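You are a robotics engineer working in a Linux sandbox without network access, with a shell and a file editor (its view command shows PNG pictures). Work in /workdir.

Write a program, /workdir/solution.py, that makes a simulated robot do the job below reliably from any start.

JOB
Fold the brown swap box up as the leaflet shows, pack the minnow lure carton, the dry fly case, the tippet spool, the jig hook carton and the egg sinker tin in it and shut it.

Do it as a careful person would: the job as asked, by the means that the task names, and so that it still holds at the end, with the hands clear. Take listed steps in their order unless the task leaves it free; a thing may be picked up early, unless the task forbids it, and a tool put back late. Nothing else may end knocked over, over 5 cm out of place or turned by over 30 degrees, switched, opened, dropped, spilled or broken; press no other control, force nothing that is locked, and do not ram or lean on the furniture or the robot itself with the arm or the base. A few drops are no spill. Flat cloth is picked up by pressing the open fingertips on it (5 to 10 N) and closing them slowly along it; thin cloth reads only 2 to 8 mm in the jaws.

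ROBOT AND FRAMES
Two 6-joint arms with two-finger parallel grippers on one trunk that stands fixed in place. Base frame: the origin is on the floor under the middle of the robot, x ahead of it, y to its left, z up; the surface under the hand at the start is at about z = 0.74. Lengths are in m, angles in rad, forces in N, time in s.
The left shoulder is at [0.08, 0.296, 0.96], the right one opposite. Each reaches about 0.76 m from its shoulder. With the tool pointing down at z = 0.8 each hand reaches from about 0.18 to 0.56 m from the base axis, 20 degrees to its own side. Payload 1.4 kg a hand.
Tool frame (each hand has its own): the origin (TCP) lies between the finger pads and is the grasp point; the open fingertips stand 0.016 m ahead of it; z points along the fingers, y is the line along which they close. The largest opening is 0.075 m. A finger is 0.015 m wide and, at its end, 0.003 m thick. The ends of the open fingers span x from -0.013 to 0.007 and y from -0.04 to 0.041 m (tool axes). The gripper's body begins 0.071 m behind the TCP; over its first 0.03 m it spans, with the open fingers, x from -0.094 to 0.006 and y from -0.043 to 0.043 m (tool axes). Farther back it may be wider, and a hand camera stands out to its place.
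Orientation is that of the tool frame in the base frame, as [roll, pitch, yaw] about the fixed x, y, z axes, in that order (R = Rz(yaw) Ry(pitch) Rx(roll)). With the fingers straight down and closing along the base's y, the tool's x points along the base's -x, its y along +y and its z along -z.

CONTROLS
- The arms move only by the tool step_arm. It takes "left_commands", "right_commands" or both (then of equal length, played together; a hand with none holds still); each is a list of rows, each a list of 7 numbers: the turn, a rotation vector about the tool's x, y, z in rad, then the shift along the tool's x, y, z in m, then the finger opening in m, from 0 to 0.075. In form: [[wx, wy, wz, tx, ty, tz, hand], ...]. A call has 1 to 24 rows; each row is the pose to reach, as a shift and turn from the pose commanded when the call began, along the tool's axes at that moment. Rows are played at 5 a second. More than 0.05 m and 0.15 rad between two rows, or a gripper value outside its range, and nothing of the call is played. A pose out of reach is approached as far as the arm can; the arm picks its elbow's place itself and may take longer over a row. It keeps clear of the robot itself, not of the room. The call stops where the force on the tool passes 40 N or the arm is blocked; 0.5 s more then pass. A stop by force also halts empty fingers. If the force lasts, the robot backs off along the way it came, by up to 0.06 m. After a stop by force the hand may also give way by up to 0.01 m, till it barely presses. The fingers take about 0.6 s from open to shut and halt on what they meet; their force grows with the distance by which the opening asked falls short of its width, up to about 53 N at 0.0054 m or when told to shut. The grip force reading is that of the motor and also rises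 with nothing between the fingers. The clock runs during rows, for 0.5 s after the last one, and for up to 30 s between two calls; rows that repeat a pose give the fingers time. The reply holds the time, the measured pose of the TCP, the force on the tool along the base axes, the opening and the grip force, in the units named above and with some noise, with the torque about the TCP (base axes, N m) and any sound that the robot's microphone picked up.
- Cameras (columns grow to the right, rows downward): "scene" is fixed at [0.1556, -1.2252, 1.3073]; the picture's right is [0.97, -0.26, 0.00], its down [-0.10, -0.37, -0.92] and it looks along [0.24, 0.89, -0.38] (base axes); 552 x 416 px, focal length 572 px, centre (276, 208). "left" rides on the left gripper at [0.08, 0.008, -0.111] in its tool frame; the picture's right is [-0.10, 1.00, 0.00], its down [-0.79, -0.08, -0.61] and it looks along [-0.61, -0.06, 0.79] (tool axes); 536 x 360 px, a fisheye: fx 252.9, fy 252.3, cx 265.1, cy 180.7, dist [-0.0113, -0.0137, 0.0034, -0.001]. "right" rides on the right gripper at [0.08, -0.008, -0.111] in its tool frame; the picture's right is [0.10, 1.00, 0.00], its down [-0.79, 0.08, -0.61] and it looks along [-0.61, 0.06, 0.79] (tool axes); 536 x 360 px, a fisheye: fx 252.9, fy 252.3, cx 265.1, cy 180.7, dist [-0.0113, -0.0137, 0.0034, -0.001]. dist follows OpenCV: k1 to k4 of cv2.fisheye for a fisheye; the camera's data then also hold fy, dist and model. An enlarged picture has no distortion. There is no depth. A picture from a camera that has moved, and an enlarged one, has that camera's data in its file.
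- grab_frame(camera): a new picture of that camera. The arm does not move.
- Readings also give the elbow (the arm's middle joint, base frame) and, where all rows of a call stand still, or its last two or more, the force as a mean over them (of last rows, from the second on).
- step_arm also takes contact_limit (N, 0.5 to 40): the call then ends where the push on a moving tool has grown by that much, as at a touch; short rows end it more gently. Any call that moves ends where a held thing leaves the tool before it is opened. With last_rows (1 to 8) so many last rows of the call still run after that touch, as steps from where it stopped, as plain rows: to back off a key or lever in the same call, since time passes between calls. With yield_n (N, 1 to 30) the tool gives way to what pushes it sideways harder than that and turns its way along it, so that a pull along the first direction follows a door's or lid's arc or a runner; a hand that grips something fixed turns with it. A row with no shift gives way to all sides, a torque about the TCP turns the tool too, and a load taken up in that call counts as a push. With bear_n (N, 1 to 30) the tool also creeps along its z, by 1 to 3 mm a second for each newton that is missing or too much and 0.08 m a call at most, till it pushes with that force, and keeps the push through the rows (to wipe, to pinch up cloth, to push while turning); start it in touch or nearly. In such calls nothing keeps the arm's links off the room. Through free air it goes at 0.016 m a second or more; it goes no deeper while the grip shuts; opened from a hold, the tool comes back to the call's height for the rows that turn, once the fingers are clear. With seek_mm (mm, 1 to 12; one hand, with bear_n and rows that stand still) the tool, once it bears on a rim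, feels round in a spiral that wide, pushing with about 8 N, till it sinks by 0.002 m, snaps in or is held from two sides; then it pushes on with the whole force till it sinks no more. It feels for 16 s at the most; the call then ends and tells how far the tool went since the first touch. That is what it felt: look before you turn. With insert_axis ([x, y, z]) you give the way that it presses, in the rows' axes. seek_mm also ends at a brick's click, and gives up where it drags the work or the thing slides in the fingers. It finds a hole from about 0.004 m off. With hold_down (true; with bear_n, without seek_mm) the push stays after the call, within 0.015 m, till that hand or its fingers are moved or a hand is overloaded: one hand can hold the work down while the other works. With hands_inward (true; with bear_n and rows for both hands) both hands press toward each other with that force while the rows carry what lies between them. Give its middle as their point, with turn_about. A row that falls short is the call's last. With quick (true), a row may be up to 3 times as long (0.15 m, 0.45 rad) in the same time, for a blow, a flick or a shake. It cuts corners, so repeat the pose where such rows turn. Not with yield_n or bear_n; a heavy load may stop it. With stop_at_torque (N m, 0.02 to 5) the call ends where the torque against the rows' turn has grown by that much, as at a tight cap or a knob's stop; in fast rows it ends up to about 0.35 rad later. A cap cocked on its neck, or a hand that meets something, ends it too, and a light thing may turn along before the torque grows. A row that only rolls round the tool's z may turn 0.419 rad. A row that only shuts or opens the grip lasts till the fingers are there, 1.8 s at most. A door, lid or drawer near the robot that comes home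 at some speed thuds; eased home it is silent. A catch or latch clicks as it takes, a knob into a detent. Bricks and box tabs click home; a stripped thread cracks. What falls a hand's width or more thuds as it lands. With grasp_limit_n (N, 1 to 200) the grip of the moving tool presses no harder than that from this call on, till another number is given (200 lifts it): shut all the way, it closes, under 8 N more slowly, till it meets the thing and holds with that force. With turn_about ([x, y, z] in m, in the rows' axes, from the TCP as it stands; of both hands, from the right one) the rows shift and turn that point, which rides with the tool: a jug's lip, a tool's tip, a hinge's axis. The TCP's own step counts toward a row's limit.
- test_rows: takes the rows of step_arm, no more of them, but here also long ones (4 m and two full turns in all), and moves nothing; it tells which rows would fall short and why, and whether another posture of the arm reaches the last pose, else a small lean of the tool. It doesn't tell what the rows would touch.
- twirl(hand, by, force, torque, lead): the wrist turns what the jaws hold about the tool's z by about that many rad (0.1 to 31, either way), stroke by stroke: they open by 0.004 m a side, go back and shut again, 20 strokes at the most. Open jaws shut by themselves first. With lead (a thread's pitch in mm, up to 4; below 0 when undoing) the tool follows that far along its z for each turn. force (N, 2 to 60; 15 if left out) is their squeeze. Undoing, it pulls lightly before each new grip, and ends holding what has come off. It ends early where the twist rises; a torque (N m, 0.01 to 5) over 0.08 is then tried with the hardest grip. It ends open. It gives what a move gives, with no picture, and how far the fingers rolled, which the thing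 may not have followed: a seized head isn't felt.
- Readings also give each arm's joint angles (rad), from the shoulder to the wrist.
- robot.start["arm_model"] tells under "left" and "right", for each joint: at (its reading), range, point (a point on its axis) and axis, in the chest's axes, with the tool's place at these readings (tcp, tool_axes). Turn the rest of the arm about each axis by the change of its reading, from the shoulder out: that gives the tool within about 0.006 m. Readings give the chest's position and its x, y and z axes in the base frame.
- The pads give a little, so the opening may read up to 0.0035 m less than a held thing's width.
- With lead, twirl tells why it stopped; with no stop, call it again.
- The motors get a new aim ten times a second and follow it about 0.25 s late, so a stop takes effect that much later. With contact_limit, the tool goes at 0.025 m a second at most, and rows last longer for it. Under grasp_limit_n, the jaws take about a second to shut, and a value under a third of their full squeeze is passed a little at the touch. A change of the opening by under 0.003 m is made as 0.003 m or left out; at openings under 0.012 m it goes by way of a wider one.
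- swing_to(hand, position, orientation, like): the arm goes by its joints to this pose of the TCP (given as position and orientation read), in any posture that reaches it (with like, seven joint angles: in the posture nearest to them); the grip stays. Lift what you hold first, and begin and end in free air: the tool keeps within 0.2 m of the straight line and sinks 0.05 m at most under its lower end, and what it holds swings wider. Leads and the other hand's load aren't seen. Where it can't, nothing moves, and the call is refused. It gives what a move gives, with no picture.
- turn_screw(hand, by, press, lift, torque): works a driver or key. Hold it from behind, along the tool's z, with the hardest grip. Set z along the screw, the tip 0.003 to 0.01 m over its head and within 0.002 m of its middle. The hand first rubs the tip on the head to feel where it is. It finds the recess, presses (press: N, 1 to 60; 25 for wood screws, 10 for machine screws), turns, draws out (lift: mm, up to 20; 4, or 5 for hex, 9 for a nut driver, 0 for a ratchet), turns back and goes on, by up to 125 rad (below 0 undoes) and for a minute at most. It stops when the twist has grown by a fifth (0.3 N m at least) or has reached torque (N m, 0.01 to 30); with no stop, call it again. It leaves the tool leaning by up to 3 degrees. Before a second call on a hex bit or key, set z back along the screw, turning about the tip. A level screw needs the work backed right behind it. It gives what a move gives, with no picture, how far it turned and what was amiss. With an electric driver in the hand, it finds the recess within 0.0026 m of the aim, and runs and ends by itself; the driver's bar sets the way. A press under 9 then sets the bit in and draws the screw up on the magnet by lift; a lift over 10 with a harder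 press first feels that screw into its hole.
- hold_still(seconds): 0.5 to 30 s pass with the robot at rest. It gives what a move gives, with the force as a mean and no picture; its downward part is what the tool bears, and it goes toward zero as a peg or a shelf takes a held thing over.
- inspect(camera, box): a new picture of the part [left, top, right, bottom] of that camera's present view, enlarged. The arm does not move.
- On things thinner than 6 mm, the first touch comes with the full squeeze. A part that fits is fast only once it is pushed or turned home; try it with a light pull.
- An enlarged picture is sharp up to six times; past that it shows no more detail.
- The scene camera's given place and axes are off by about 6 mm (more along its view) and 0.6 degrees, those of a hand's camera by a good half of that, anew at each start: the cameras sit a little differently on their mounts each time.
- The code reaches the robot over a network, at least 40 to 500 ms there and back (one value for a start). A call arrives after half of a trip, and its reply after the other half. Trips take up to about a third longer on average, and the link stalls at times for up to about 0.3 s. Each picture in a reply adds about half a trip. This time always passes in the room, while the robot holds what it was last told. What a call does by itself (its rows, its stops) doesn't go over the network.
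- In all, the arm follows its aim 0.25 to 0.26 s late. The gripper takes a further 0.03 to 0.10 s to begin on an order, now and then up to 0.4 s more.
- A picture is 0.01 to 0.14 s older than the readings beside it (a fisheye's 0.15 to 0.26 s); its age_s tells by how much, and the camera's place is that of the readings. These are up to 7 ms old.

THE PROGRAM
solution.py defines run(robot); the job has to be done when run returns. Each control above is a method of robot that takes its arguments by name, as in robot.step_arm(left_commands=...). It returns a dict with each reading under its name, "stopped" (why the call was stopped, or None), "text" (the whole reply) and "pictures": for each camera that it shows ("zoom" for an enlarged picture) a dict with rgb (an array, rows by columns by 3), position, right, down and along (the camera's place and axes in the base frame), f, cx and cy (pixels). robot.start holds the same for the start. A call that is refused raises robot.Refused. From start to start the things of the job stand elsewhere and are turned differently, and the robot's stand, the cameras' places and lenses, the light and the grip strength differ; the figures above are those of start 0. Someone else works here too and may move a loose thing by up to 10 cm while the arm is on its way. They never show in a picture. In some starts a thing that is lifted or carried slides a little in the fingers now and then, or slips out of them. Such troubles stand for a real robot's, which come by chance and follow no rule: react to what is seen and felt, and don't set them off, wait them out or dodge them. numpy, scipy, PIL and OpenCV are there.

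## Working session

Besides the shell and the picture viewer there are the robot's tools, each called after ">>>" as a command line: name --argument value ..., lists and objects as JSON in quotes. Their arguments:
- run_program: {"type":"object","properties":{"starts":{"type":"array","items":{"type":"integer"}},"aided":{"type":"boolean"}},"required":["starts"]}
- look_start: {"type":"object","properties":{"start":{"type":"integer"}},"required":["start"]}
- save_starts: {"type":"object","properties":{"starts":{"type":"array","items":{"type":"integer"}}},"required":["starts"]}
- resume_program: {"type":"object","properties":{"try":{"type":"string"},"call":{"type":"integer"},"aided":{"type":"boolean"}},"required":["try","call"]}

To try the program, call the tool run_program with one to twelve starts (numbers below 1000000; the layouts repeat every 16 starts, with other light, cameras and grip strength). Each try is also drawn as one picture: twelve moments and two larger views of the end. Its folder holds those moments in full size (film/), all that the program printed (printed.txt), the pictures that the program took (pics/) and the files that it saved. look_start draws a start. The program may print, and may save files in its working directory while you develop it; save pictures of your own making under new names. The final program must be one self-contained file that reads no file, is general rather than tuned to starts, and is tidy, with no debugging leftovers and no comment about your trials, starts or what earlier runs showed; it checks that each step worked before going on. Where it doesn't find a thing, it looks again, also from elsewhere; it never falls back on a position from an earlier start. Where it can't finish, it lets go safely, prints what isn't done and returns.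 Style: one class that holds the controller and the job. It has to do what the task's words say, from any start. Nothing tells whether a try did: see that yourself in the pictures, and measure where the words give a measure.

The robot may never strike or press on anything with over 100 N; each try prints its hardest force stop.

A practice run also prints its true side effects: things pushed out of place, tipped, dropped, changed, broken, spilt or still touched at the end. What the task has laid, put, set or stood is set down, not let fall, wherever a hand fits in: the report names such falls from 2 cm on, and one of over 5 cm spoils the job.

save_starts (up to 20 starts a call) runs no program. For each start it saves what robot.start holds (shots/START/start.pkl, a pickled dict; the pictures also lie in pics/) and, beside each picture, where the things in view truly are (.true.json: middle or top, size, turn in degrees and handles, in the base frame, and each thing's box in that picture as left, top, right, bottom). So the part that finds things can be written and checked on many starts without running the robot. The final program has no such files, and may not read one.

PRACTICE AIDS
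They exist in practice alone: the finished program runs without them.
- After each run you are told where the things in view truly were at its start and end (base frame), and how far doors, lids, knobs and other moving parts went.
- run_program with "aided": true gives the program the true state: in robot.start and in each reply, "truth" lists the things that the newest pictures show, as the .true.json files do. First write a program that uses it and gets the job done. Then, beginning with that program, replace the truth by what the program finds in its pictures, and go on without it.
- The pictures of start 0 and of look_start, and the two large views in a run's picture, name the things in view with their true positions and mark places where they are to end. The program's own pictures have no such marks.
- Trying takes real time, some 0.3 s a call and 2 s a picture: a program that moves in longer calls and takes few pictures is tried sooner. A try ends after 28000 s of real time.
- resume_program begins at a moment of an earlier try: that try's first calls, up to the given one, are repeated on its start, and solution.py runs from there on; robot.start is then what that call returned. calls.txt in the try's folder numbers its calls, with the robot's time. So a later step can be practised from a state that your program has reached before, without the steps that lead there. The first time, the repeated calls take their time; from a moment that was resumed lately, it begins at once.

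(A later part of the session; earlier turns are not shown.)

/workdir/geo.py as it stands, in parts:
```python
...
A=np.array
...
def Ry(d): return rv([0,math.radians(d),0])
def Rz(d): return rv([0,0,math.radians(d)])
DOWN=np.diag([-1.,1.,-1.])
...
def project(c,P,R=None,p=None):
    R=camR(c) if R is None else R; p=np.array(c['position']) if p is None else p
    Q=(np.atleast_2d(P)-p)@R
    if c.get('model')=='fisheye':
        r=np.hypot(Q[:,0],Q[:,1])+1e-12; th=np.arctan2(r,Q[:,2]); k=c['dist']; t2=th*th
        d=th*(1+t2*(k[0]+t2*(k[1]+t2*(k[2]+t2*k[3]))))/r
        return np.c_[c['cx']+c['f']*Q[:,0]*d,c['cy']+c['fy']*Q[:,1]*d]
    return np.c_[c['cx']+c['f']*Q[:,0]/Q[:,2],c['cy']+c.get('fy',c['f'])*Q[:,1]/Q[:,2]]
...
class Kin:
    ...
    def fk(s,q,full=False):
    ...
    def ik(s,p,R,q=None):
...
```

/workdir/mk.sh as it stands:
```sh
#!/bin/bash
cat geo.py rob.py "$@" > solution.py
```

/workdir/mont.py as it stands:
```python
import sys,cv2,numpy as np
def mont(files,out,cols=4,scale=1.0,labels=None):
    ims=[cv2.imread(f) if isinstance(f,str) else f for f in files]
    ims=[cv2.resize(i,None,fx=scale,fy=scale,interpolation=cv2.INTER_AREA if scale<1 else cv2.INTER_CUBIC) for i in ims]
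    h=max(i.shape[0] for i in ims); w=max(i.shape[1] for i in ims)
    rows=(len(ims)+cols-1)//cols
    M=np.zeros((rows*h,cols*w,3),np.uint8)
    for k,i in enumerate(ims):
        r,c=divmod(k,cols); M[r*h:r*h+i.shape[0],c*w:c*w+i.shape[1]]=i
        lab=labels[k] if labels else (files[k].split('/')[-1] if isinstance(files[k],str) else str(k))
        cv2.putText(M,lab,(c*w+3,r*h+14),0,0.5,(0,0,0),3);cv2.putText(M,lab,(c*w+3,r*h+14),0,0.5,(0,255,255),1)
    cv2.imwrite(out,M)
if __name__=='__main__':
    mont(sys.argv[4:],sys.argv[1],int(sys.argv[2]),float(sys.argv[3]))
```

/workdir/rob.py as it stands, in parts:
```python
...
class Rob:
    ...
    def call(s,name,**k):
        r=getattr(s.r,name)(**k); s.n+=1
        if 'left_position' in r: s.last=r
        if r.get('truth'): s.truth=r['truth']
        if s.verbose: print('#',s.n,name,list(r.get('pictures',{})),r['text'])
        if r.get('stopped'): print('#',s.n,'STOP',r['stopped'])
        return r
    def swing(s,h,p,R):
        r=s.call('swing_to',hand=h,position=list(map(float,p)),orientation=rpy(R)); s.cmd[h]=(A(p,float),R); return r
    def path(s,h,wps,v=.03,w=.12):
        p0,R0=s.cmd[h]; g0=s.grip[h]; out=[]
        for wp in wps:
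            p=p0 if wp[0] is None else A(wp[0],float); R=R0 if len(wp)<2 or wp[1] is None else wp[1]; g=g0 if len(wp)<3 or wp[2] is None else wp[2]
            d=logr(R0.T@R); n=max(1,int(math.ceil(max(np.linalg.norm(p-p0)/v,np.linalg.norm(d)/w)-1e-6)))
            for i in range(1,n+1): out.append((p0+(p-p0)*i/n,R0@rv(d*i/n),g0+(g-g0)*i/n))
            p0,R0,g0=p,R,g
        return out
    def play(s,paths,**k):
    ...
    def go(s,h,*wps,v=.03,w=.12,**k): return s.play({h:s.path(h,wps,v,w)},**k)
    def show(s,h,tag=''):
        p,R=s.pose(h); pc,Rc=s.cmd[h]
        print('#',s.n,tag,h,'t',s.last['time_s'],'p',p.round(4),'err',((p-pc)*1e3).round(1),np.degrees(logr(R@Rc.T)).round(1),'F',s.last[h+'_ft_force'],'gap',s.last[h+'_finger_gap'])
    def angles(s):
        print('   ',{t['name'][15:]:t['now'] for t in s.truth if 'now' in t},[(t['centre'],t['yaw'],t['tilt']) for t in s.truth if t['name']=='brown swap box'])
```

>>> run_program --starts '[2]'

```text
start 2: the program ran to its end; ended at 34 s after 25 calls; force stops 0; side effects: none; picture: runs/003_start2/film.png
truly, at the start (base frame, m): brown swap box middle [0.35, -0.09, 0.741], turned -180.0 degrees; minnow lure carton middle [0.469, 0.232, 0.76], turned -86.0 degrees; brown swap box inside top [0.35, -0.092, 0.743], turned -180.0 degrees; dry fly case middle [0.382, 0.267, 0.757], turned -86.0 degrees; tippet spool middle [0.298, 0.292, 0.757], turned 106.0 degrees; jig hook carton middle [0.388, 0.175, 0.757], turned -86.0 degrees; egg sinker tin middle [0.462, 0.125, 0.755], turned -76.0 degrees; swap goods board middle [0.364, 0.225, 0.744], turned -86.0 degrees; brown swap box right front ear middle [0.227, 0.015, 0.741], turned to -0.0 degrees (shut 90.0, open 0.0); brown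 swap box right side middle [0.227, -0.09, 0.741], turned to 0.0 degrees (shut 90.0, open 0.0); brown swap box front wall middle [0.35, 0.013, 0.741], turned to -0.0 degrees (shut 90.0, open 0.0); brown swap box wall top middle [0.35, 0.038, 0.741], turned to -0.0 degrees (shut 90.0, open 0.0); brown swap box inner wall middle [0.35, 0.062, 0.741], turned to 0.0 degrees (shut 90.0, open 0.0); brown swap box right back ear middle [0.227, -0.193, 0.741], turned to 0.0 degrees (shut 90.0, open 0.0); brown swap box back wall middle [0.35, -0.194, 0.741], turned to -0.0 degrees (shut 90.0, open 0.0); brown swap box left front ear middle [0.473, 0.015, 0.741], turned to -0.0 degrees (shut 90.0, open 0.0)
truly, at the end (base frame, m): brown swap box middle [0.35, -0.09, 0.741], turned -180.0 degrees; minnow lure carton middle [0.469, 0.232, 0.76], turned -86.0 degrees; brown swap box inside top [0.35, -0.092, 0.743], turned -180.0 degrees; dry fly case middle [0.382, 0.267, 0.757], turned -86.0 degrees; tippet spool middle [0.298, 0.292, 0.757], turned 106.0 degrees; jig hook carton middle [0.388, 0.175, 0.757], turned -86.0 degrees; egg sinker tin middle [0.462, 0.125, 0.755], turned -76.0 degrees; brown swap box lid flap middle [0.35, -0.385, 0.741], turned to 0.0 degrees (shut 90.0, open 0.0); brown swap box lid middle [0.35, -0.292, 0.741], turned to 0.0 degrees (shut 90.0, open 0.0); brown swap box right lid wing middle [0.237, -0.294, 0.741], turned to 0.0 degrees (shut 90.0, open 0.0); brown swap box left lid wing middle [0.463, -0.294, 0.741], turned to 0.0 degrees (shut 90.0, open 0.0); brown swap box back wall middle [0.35, -0.194, 0.741], turned to -0.0 degrees (shut 90.0, open 0.0); brown swap box right back ear middle [0.227, -0.193, 0.741], turned to 0.0 degrees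 (shut 90.0, open 0.0); brown swap box left back ear middle [0.473, -0.193, 0.741], turned to 0.0 degrees (shut 90.0, open 0.0); swap goods board middle [0.364, 0.225, 0.744], turned -86.0 degrees; brown swap box right side middle [0.227, -0.09, 0.741], turned to 0.0 degrees (shut 90.0, open 0.0)
truly, parts that move: brown swap box right front ear turns from 90 (shut) to 0 (open) degrees: -0 at the start, -0 to -0 on the way, -0 at the end; brown swap box right side turns from 90 (shut) to 0 (open) degrees: 0 at the start, 0 to 0 on the way, 0 at the end; brown swap box front wall turns from 90 (shut) to 0 (open) degrees: -0 at the start, -0 to -0 on the way, -0 at the end; brown swap box wall top turns from 90 (shut) to 0 (open) degrees: -0 at the start, -0 to -0 on the way, -0 at the end; brown swap box inner wall turns from 90 (shut) to 0 (open) degrees: 0 at the start, 0 to 0 on the way, 0 at the end; brown swap box right back ear turns from 90 (shut) to 0 (open) degrees: 0 at the start, 0 to 0 on the way, 0 at the end; brown swap box back wall turns from 90 (shut) to 0 (open) degrees: -0 at the start, -0 to -0 on the way, -0 at the end; brown swap box left front ear turns from 90 (shut) to 0 (open) degrees: -0 at the start, -0 to -0 on the way, -0 at the end
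# 1 step_arm [] time_s: 1.6
left_position: [0.3005, 0.2987, 0.9934]
left_orientation: [-3.14, -0.007, -3.138]
left_ft_force: [0.1, -0.7, -2.2]
left_wrist_torque: [-0.01, -0.07, 0.07]
left_finger_gap: 0.075
left_grip_force: 0.2
left_joint angles: [0.003, 0.054, 0.0, 1.717, 1.377, 1.569, 0.007]
left_elbow: [0.0942, 0.2998, 1.2239]
right_position: [0.2715, -0.0232, 0.9542]
right_orientation: [3.126, 0.0, -3.14]
right_ft_force: [-1.0, 0.3, 0.3]
right_wrist_torque: [-0.02, 0.02, 0.01]
right_finger_gap: 0.075
right_grip_force: 0.0
right_joint angles: [0.82, 0.396, 0.0, 1.452, 1.281, 1.56, 0.819]
right_elbow: [0.1431, -0.211, 1.2039]
left joints allow a turn about the tool's z of: [2.094, -2.094]
chest position: [-0.0001, 0.0002, 0.96]
chest axes: [[1.0, 0.0, 0.0], [0.0, 1.0, 0.0], [0.0, 0.0, 1.0]]
# 2 swing_to [] time_s: 3.4
left_position: [0.3002, 0.2985, 0.9935]
left_orientation: [-3.14, -0.009, -3.138]
left_ft_force: [0.7, -1.8, -2.8]
left_wrist_torque: [0.0, -0.05, 0.05]
left_finger_gap: 0.075
left_grip_force: 0.1
left_joint angles: [0.003, 0.054, 0.0, 1.717, 1.379, 1.569, 0.007]
left_elbow: [0.0942, 0.2998, 1.2239]
right_position: [0.3015, -0.329, 0.9488]
right_orientation: [-3.141, -0.004, 3.14]
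right_ft_force: [5.1, 1.1, 1.7]
right_wrist_torque: [0.03, 0.12, -0.03]
right_finger_gap: 0.075
right_grip_force: 0.1
right_joint angles: [-0.101, 0.068, 0.0, 1.88, 1.197, 1.571, -0.099]
right_elbow: [0.0981, -0.3042, 1.2231]
chest position: [-0.0001, 0.0002, 0.96]
chest axes: [[1.0, -0.0001, 0.0], [0.0001, 1.0, 0.0], [0.0, 0.0, 1.0]]
# 4  right t 6.4 p [ 0.3209 -0.3292  0.8819] err [0.9 0.8 1.9] [-0.  -0.2  0.6] F [-1.1, 0.4, 0.4] gap 0.075
# 7  right t 11.8 p [ 0.3197 -0.3315  0.8791] err [-0.3 -1.5 -0.9] [-0.   0.8 -0.3] F [2.0, 0.5, -0.7] gap 0.075
# 10  right t 15.2 p [ 0.3188 -0.3314  0.8786] err [-1.2 -1.4 -1.4] [-0.1  0.5 -0.2] F [0.8, -0.4, 0.0] gap 0.0
# 13  right t 20.5 p [ 0.3196 -0.3292  0.8803] err [-0.4  0.8  0.3] [-0.  -0.2  0.8] F [-1.0, 1.2, -0.1] gap 0.0
# 17  right t 24.9 p [ 0.2903 -0.2323  0.9716] err [ 10.3 -82.3 -28.4] [ -0.5 -20.6   0. ] F [-1.8, -2.7, -1.5] gap 0.0747
# 20  right t 28.4 p [ 0.3288 -0.1254  0.8628] err [ 48.8 -85.4 -17.2] [ -0.4 -20.    0.3] F [-3.1, -2.6, 0.5] gap 0.0747
# 23  right t 32.4 p [ 0.3272 -0.3475  0.8569] err [ 47.2 -77.5 -23.1] [  0.5 -19.   -0.5] F [-0.8, 0.7, -2.1] gap 0.0747
```

```bash
cd /workdir; ls runs/003_start2/pics/*.png; python3 mont.py v/a.png 4 0.9 $(ls runs/003_start2/pics/*.png | tail -n +4)
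```

```text
runs/003_start2/pics/000_left.png
runs/003_start2/pics/000_right.png
runs/003_start2/pics/000_scene.png
runs/003_start2/pics/006_zoom.png
runs/003_start2/pics/007_zoom.png
runs/003_start2/pics/010_zoom.png
runs/003_start2/pics/011_zoom.png
runs/003_start2/pics/013_zoom.png
runs/003_start2/pics/014_zoom.png
runs/003_start2/pics/017_zoom.png
runs/003_start2/pics/018_zoom.png
runs/003_start2/pics/021_right.png
runs/003_start2/pics/022_zoom.png
runs/003_start2/pics/025_right.png
runs/003_start2/pics/026_zoom.png
runs/003_start2/pics/029_right.png
runs/003_start2/pics/030_zoom.png
```

View /workdir/v/a.png

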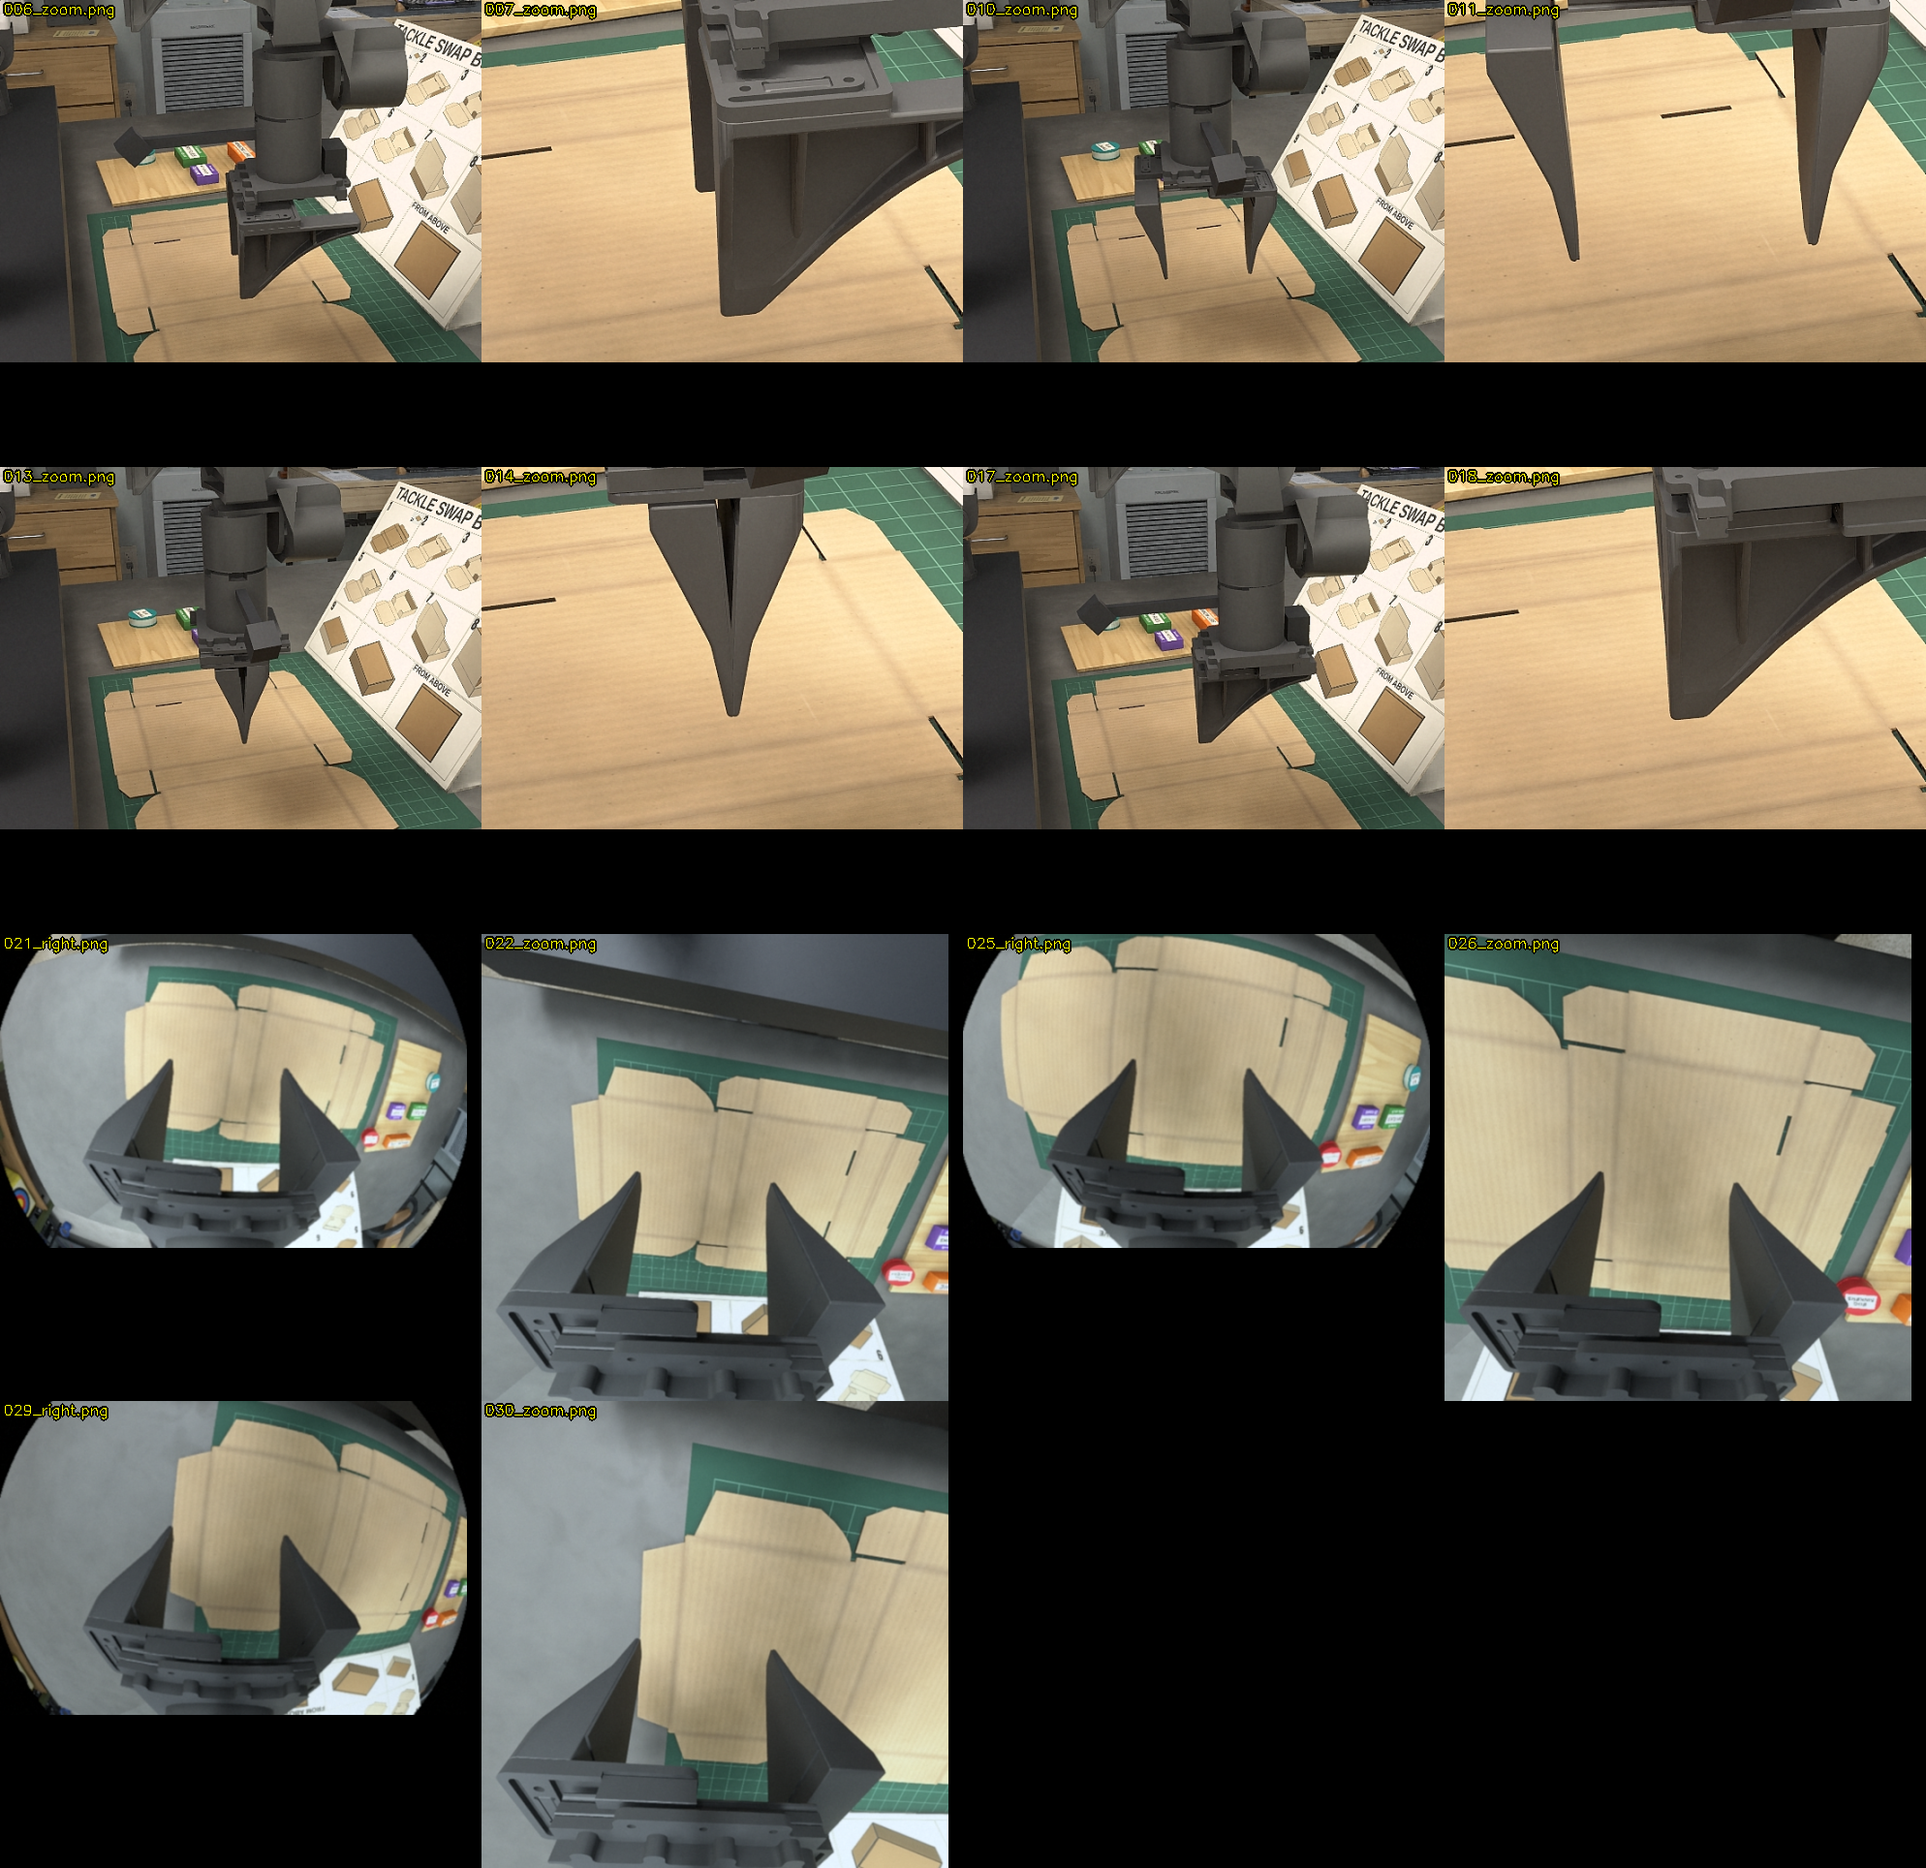

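```bash
cd /workdir; cat runs/003_start2/calls.txt | head -12 | cut -c1-200; cat > viz.py <<'E'
from geo import *
import json
from mont import mont
def load(f):
    c=json.load(open(f[:-4]+'.json')); c['rgb']=cv2.imread(f)[:,:,::-1].copy(); return c
def rectify(c,o,xr=(-.17,.17),yr=(-.34,.2),z=.743,s=3000,R=None,p=None):
    # picture: right = -y, up = +x
    ys=np.arange(yr[1],yr[0],-1/s); xs=np.arange(xr[1],xr[0],-1/s)
    X,Y=np.meshgrid(xs,ys,indexing='ij')
    uv=project(c,np.c_[X.ravel()+o[0],Y.ravel()+o[1],np.full(X.size,z)],R,p).astype(np.float32).reshape(*X.shape,2)
    return cv2.remap(c['rgb'][:,:,::-1],uv[...,0],uv[...,1],cv2.INTER_CUBIC)
def grid(im,xr=(-.17,.17),yr=(-.34,.2),s=3000,st=.02):
    im=im.copy()
    for x in np.arange(math.ceil(xr[0]/st)*st,xr[1],st):
        for y in np.arange(math.ceil(yr[0]/st)*st,yr[1],st):
            cv2.circle(im,(int((yr[1]-y)*s),int((xr[1]-x)*s)),1,(255,0,0),-1)
        cv2.putText(im,'%d'%round(x*1e3),(0,int((xr[1]-x)*s)+4),0,.4,(0,255,255),1)
    for y in np.arange(math.ceil(yr[0]/st)*st,yr[1],st): cv2.putText(im,'%d'%round(y*1e3),(int((yr[1]-y)*s)-12,12),0,.4,(0,255,255),1)
    return im
E
python3 -c "
from viz import *
c=load('runs/002_start2/pics/007_zoom.png')
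cv2.imwrite('v/a.png',grid(rectify(c,(.35,-.09))))
"
```

```text
1 1.6 s step_arm
2 3.4 s swing_to
3 4.7 s swing_to
4 6.4 s step_arm
5 6.8 s inspect
6 7.5 s inspect
7 11.8 s step_arm
8 12.2 s inspect
9 12.9 s inspect
10 15.2 s step_arm
11 15.6 s inspect
12 16.2 s inspect
```

View /workdir/v/a.png

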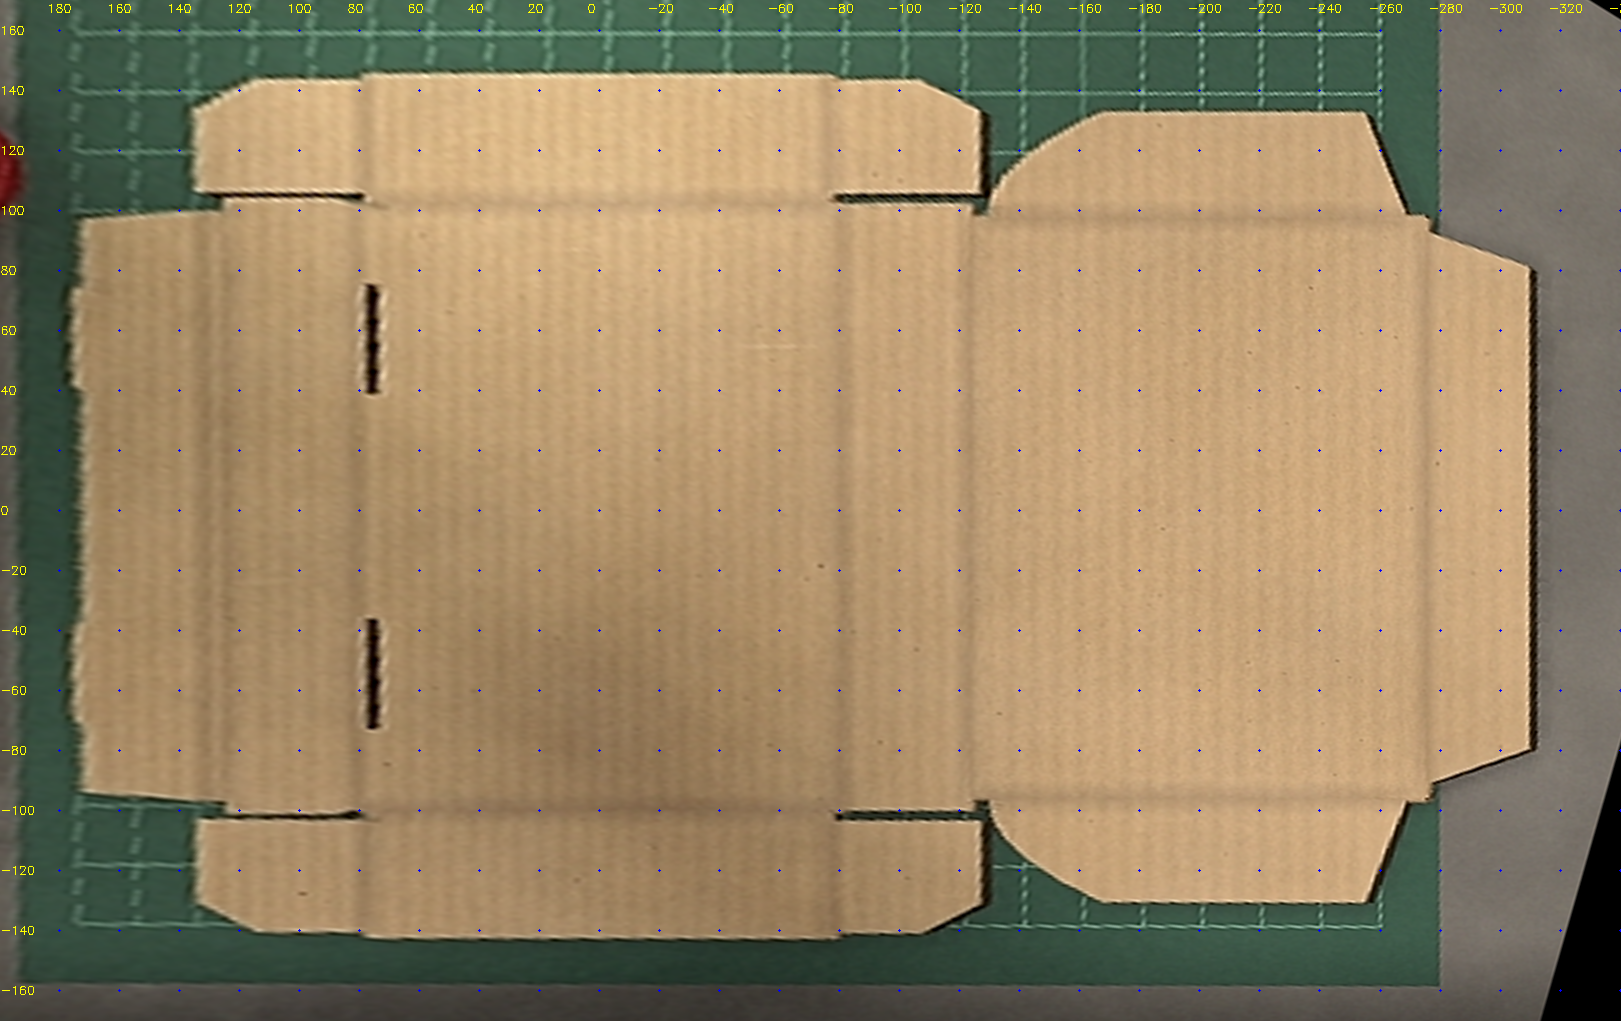

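```bash
cd /workdir; cat > e2.py <<'E'
def run(robot):
    b=Rob(robot)
    c=A([t['centre'] for t in b.truth if t['name']=='brown swap box'][0]); c[2]=.74
    def look():
        b.call('grab_frame',camera='scene'); b.angles()
    RL=Rz(-60)@DOWN
    RR=Rz(90)@DOWN
    b.swing('right',c+[-.16,-.03,.08],RR)
    b.swing('left',c+[.03,.05,.08],RL)
    b.play({'left':b.path('left',[(c+[.03,.05,.035],None,0),(None,),(None,)]),'right':b.path('right',[(c+[-.16,-.03,.035],None,0)])})
    b.show('left');b.show('right')
    b.verbose=True
    b.go('left',(c+[.03,.05,.0],),v=.003,contact_limit=4)
    b.show('left')
    b.go('left',(None,),(None,),(None,),(None,),bear_n=10,hold_down=True)
    b.show('left')
    b.verbose=False
    look()
    b.go('right',(c+[-.16,-.03,.0],),v=.003,contact_limit=4)
    b.show('right')
    b.go('right',(None,),(None,));b.show('right')
    p=b.cmd['right'][0].copy()
    for dx in (.008,.012,.016,.02):
        b.go('right',(p+[dx,0,0],),v=.002); b.show('right'); b.show('left')
    look()
    r0=.1015-.16+.02
    for a in (10,20,30,45,60):
        q=p+[.02-r0+r0*math.cos(math.radians(a)),0,-r0*math.sin(math.radians(a))]
        b.go('right',(q,),v=.003); b.show('right',a); look()
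    b.go('right',(q+[-.02,0,.03],),v=.01); look()
E
./mk.sh e2.py
```

```text
(no output)
```

>>> run_program --starts '[0]' --aided true

```text
start 0: the program crashed; ended at 2 s after 2 calls; force stops 0; side effects: none; picture: runs/004_start0/film.png
truly, at the start (base frame, m): brown swap box middle [0.45, -0.14, 0.741], turned -180.0 degrees; minnow lure carton middle [0.56, 0.167, 0.76], turned -90.0 degrees; brown swap box inside top [0.45, -0.142, 0.743], turned -180.0 degrees; dry fly case middle [0.475, 0.208, 0.757], turned -90.0 degrees; tippet spool middle [0.34, 0.192, 0.757], turned 95.0 degrees; jig hook carton middle [0.474, 0.116, 0.757], turned -90.0 degrees; egg sinker tin middle [0.4, 0.103, 0.758], turned 77.0 degrees; brown swap box right side middle [0.327, -0.14, 0.741], turned to 0.0 degrees (shut 90.0, open 0.0); brown swap box right front ear middle [0.327, -0.035, 0.741], turned to -0.0 degrees (shut 90.0, open 0.0); swap goods board middle [0.455, 0.168, 0.744], turned -90.0 degrees; brown swap box front wall middle [0.45, -0.037, 0.741], turned to -0.0 degrees (shut 90.0, open 0.0); brown swap box right back ear middle [0.327, -0.243, 0.741], turned to 0.0 degrees (shut 90.0, open 0.0); brown swap box wall top middle [0.45, -0.012, 0.741], turned to -0.0 degrees (shut 90.0, open 0.0); brown swap box inner wall middle [0.45, 0.012, 0.741], turned to 0.0 degrees (shut 90.0, open 0.0); brown swap box back wall middle [0.45, -0.244, 0.741], turned to -0.0 degrees (shut 90.0, open 0.0); brown swap box right lid wing middle [0.337, -0.344, 0.741], turned to 0.0 degrees (shut 90.0, open 0.0)
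truly, at the end (base frame, m): brown swap box middle [0.45, -0.14, 0.741], turned -180.0 degrees; minnow lure carton middle [0.56, 0.167, 0.76], turned -90.0 degrees; brown swap box inside top [0.45, -0.142, 0.743], turned -180.0 degrees; dry fly case middle [0.475, 0.208, 0.757], turned -90.0 degrees; tippet spool middle [0.34, 0.192, 0.757], turned 95.0 degrees; jig hook carton middle [0.474, 0.116, 0.757], turned -90.0 degrees; egg sinker tin middle [0.4, 0.103, 0.758], turned 77.0 degrees; brown swap box right side middle [0.327, -0.14, 0.741], turned to 0.0 degrees (shut 90.0, open 0.0); brown swap box right back ear middle [0.327, -0.243, 0.741], turned to 0.0 degrees (shut 90.0, open 0.0); brown swap box right front ear middle [0.327, -0.035, 0.741], turned to -0.0 degrees (shut 90.0, open 0.0); brown swap box back wall middle [0.45, -0.244, 0.741], turned to -0.0 degrees (shut 90.0, open 0.0); brown swap box right lid wing middle [0.337, -0.344, 0.741], turned to 0.0 degrees (shut 90.0, open 0.0); brown swap box front wall middle [0.45, -0.037, 0.741], turned to -0.0 degrees (shut 90.0, open 0.0); brown swap box wall top middle [0.45, -0.012, 0.741], turned to -0.0 degrees (shut 90.0, open 0.0); swap goods board middle [0.455, 0.168, 0.744], turned -90.0 degrees; brown swap box lid middle [0.45, -0.342, 0.741], turned to 0.0 degrees (shut 90.0, open 0.0)
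truly, parts that move: brown swap box right side turns from 90 (shut) to 0 (open) degrees: 0 at the start, 0 to 0 on the way, 0 at the end; brown swap box right front ear turns from 90 (shut) to 0 (open) degrees: -0 at the start, -0 to -0 on the way, -0 at the end; brown swap box front wall turns from 90 (shut) to 0 (open) degrees: -0 at the start, -0 to -0 on the way, -0 at the end; brown swap box right back ear turns from 90 (shut) to 0 (open) degrees: 0 at the start, 0 to 0 on the way, 0 at the end; brown swap box wall top turns from 90 (shut) to 0 (open) degrees: -0 at the start, -0 to -0 on the way, -0 at the end; brown swap box inner wall turns from 90 (shut) to 0 (open) degrees: 0 at the start, 0 to 0 on the way, 0 at the end; brown swap box back wall turns from 90 (shut) to 0 (open) degrees: -0 at the start, -0 to -0 on the way, -0 at the end; brown swap box right lid wing turns from 90 (shut) to 0 (open) degrees: 0 at the start, 0 to 0 on the way, 0 at the end
Traceback (most recent call last):
  File "solution.py", line 112, in run
    b.swing('left',c+[.03,.05,.08],RL)
    ~~~~~~~^^^^^^^^^^^^^^^^^^^^^^^^^^^
  File "solution.py", line 76, in swing
    r=s.call('swing_to',hand=h,position=list(map(float,p)),orientation=rpy(R)); s.cmd[h]=(A(p,float),R); return r
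  File "solution.py", line 69, in call
    r=getattr(s.r,name)(**k); s.n+=1
Refused: it found no way there; nothing moved
```

```bash
cd /workdir; python3 -c "
from viz import *
import pickle
ims=[]
for i in (0,2,5,8,14,10):
    c=load(f'shots/{i}/pics/000_scene.png')
    o=[t for t in json.load(open(f'shots/{i}/pics/000_scene.true.json'))['things'] if t['name']=='brown swap box'][0]['centre']
    k=dict(xr=(-.35,.4),yr=(-.5,.5),s=650)
    ims.append(grid(rectify(c,o,z=.74,**k),st=.05,**k))
mont(ims,'v/a.png',3)
s=pickle.load(open('shots/0/start.pkl','rb'))
K=Kin(s['arm_model']['right'])
print(K.fk(np.zeros(6),True))
for yaw in (0,90):
  for tilt in (-30,-15,0,15,30,45,60,75):
    ok=[]
    for d in np.arange(.1,.8,.01):
        R=Ry(-tilt)@Rz(yaw)@DOWN
        p=A([.06+d,-.3,.74])-.016*R[:,2]
        q,e=K.ik(p,R,[0,.5,1.5,.8,1.57,0])
        if e<1e-3: ok.append(round(d,2))
    print(yaw,tilt,ok[:1],ok[-1:])
"
```

```text
(array([ 0.06415358, -0.13370012,  1.54291996]), array([[ 9.99999996e-01, -7.75627416e-05,  4.73173176e-05],
       [-4.73138512e-05,  4.46920111e-05,  9.99999998e-01],
       [-7.75648562e-05, -9.99999996e-01,  4.46883412e-05]]), array([[ 0.06      , -0.3       ,  0.9191    ],
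       [ 0.08002498, -0.30001476,  0.96      ],
       [ 0.08004641, -0.30001749,  1.22401473],
       [ 0.02013077, -0.3000338 ,  1.4690013 ],
       [-0.01933686, -0.3000335 ,  1.54299053],
       [ 0.02016533, -0.26471051,  1.54293474]]), array([[ 0.00000000e+00,  0.00000000e+00,  1.00000000e+00],
       [ 3.71845744e-05,  9.99999999e-01,  0.00000000e+00],
       [ 3.71845744e-05,  9.99999999e-01, -1.36797801e-17],
       [ 3.71845744e-05,  9.99999999e-01,  1.56341096e-17],
       [ 9.99999985e-01, -1.03138539e-05, -1.71932205e-04],
       [ 8.60695636e-05,  9.99999995e-01,  4.95262067e-05]]))
0 -30 [np.float64(0.1)] [np.float64(0.35)]
0 -15 [np.float64(0.1)] [np.float64(0.42)]
0 0 [np.float64(0.1)] [np.float64(0.49)]
0 15 [np.float64(0.12)] [np.float64(0.56)]
0 30 [np.float64(0.2)] [np.float64(0.62)]
0 45 [np.float64(0.26)] [np.float64(0.68)]
0 60 [np.float64(0.34)] [np.float64(0.73)]
0 75 [np.float64(0.49)] [np.float64(0.76)]
90 -30 [np.float64(0.1)] [np.float64(0.38)]
90 -15 [np.float64(0.1)] [np.float64(0.46)]
90 0 [np.float64(0.1)] [np.float64(0.53)]
90 15 [np.float64(0.16)] [np.float64(0.6)]
90 30 [np.float64(0.23)] [np.float64(0.66)]
90 45 [np.float64(0.27)] [np.float64(0.71)]
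90 60 [np.float64(0.1)] [np.float64(0.74)]
90 75 [np.float64(0.1)] [np.float64(0.75)]
```

View /workdir/v/a.png

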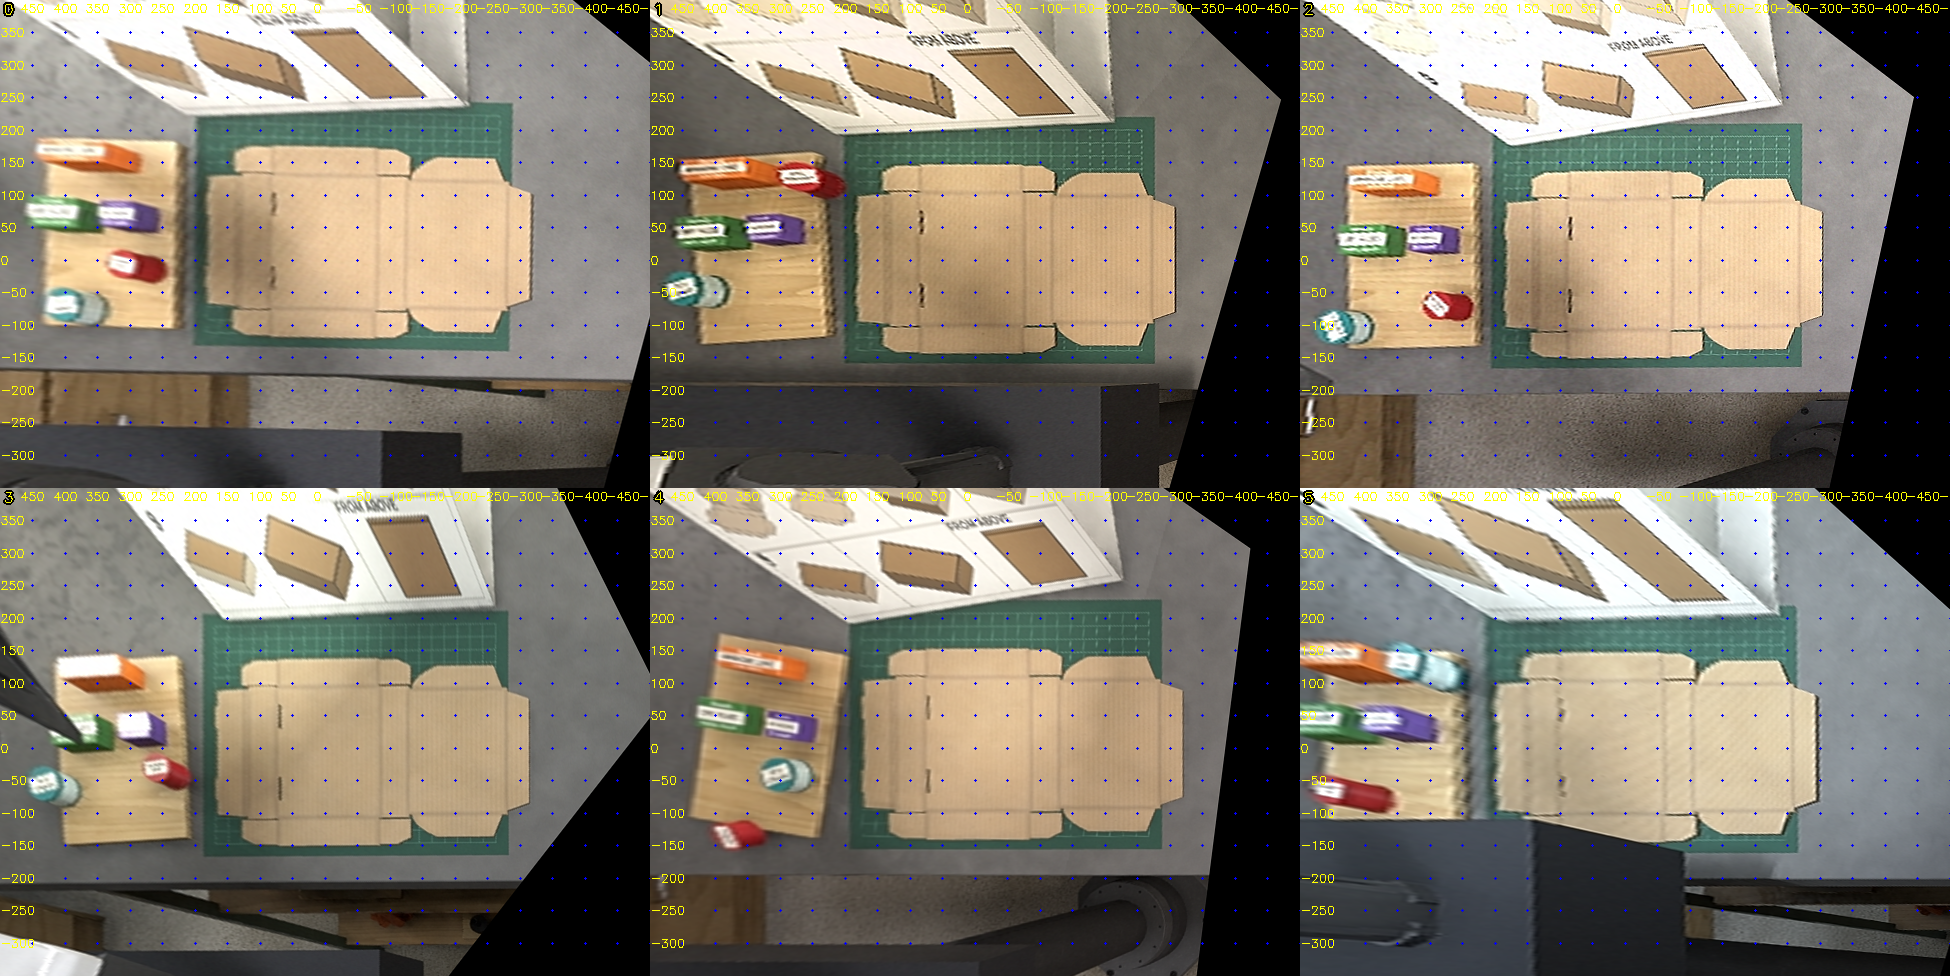

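```bash
cd /workdir; sed -i 's/RL=Rz(-60)@DOWN/RL=Rz(-50)@Ry(-15)@DOWN/; s/RR=Rz(90)@DOWN/RR=Rz(90)@DOWN/' e2.py; ./mk.sh e2.py
```

```text
(no output)
```

>>> run_program --starts '[2]' --aided true

```text
start 2: the program crashed; ended at 0 s after 1 calls; force stops 0; side effects: none; picture: runs/005_start2/film.png
truly, at the start (base frame, m): brown swap box middle [0.35, -0.09, 0.741], turned -180.0 degrees; minnow lure carton middle [0.469, 0.232, 0.76], turned -86.0 degrees; brown swap box inside top [0.35, -0.092, 0.743], turned -180.0 degrees; dry fly case middle [0.382, 0.267, 0.757], turned -86.0 degrees; tippet spool middle [0.298, 0.292, 0.757], turned 106.0 degrees; jig hook carton middle [0.388, 0.175, 0.757], turned -86.0 degrees; egg sinker tin middle [0.462, 0.125, 0.755], turned -76.0 degrees; swap goods board middle [0.364, 0.225, 0.744], turned -86.0 degrees; brown swap box right front ear middle [0.227, 0.015, 0.741], turned to -0.0 degrees (shut 90.0, open 0.0); brown swap box right side middle [0.227, -0.09, 0.741], turned to 0.0 degrees (shut 90.0, open 0.0); brown swap box front wall middle [0.35, 0.013, 0.741], turned to -0.0 degrees (shut 90.0, open 0.0); brown swap box wall top middle [0.35, 0.038, 0.741], turned to -0.0 degrees (shut 90.0, open 0.0); brown swap box inner wall middle [0.35, 0.062, 0.741], turned to 0.0 degrees (shut 90.0, open 0.0); brown swap box right back ear middle [0.227, -0.193, 0.741], turned to 0.0 degrees (shut 90.0, open 0.0); brown swap box back wall middle [0.35, -0.194, 0.741], turned to -0.0 degrees (shut 90.0, open 0.0); brown swap box left front ear middle [0.473, 0.015, 0.741], turned to -0.0 degrees (shut 90.0, open 0.0)
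truly, at the end (base frame, m): brown swap box middle [0.35, -0.09, 0.741], turned -180.0 degrees; minnow lure carton middle [0.469, 0.232, 0.76], turned -86.0 degrees; brown swap box inside top [0.35, -0.092, 0.743], turned -180.0 degrees; dry fly case middle [0.382, 0.267, 0.757], turned -86.0 degrees; tippet spool middle [0.298, 0.292, 0.757], turned 106.0 degrees; jig hook carton middle [0.388, 0.175, 0.757], turned -86.0 degrees; egg sinker tin middle [0.462, 0.125, 0.755], turned -76.0 degrees; swap goods board middle [0.364, 0.225, 0.744], turned -86.0 degrees; brown swap box right front ear middle [0.227, 0.015, 0.741], turned to -0.0 degrees (shut 90.0, open 0.0); brown swap box right side middle [0.227, -0.09, 0.741], turned to 0.0 degrees (shut 90.0, open 0.0); brown swap box front wall middle [0.35, 0.013, 0.741], turned to -0.0 degrees (shut 90.0, open 0.0); brown swap box wall top middle [0.35, 0.038, 0.741], turned to -0.0 degrees (shut 90.0, open 0.0); brown swap box inner wall middle [0.35, 0.062, 0.741], turned to 0.0 degrees (shut 90.0, open 0.0); brown swap box right back ear middle [0.227, -0.193, 0.741], turned to 0.0 degrees (shut 90.0, open 0.0); brown swap box back wall middle [0.35, -0.194, 0.741], turned to -0.0 degrees (shut 90.0, open 0.0); brown swap box left front ear middle [0.473, 0.015, 0.741], turned to -0.0 degrees (shut 90.0, open 0.0)
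truly, parts that move: brown swap box right front ear turns from 90 (shut) to 0 (open) degrees: -0 at the start, -0 to -0 on the way, -0 at the end; brown swap box right side turns from 90 (shut) to 0 (open) degrees: 0 at the start, 0 to 0 on the way, 0 at the end; brown swap box front wall turns from 90 (shut) to 0 (open) degrees: -0 at the start, -0 to -0 on the way, -0 at the end; brown swap box wall top turns from 90 (shut) to 0 (open) degrees: -0 at the start, -0 to -0 on the way, -0 at the end; brown swap box inner wall turns from 90 (shut) to 0 (open) degrees: 0 at the start, 0 to 0 on the way, 0 at the end; brown swap box right back ear turns from 90 (shut) to 0 (open) degrees: 0 at the start, 0 to 0 on the way, 0 at the end; brown swap box back wall turns from 90 (shut) to 0 (open) degrees: -0 at the start, -0 to -0 on the way, -0 at the end; brown swap box left front ear turns from 90 (shut) to 0 (open) degrees: -0 at the start, -0 to -0 on the way, -0 at the end
Traceback (most recent call last):
  File "solution.py", line 111, in run
    b.swing('right',c+[-.16,-.03,.08],RR)
    ~~~~~~~^^^^^^^^^^^^^^^^^^^^^^^^^^^^^^
  File "solution.py", line 76, in swing
    r=s.call('swing_to',hand=h,position=list(map(float,p)),orientation=rpy(R)); s.cmd[h]=(A(p,float),R); return r
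  File "solution.py", line 69, in call
    r=getattr(s.r,name)(**k); s.n+=1
Refused: it found no way there; nothing moved
```

```bash
cd /workdir; python3 -c "
from viz import *
ims=[]
for i in (0,10,6,5):
    c=load(f'shots/{i}/pics/000_scene.png')
    im=cv2.resize(cv2.convertScaleAbs(c['rgb'][:,:,::-1],alpha=1.6),None,fx=1.6,fy=1.6,interpolation=cv2.INTER_CUBIC)
    def L(a,b,col=(0,0,255)):
        uv=project(c,np.linspace(a,b,20))*1.6
        cv2.polylines(im,[uv.astype(np.int32)],False,col,1)
    X,Y,Z0,Z1=.16,.42,.80,.862
    for z in (Z0,Z1):
        L([X,-Y,z],[X,Y,z]);L([X,-Y,z],[-.2,-Y,z])
    L([X,-Y,Z0],[X,-Y,Z1])
    o=A([t for t in json.load(open(f'shots/{i}/pics/000_scene.true.json'))['things'] if t['name']=='brown swap box'][0]['centre'])
    for y in (-.21,.21): L(o+[.21,y,0],o+[.21+.15,y,.26],(255,0,0))
    L(o+[.36,-.21,.26],o+[.36,.21,.26],(255,0,0))
    ims.append(im)
mont(ims,'v/a.png',2)
"
```

```text
(no output)
```

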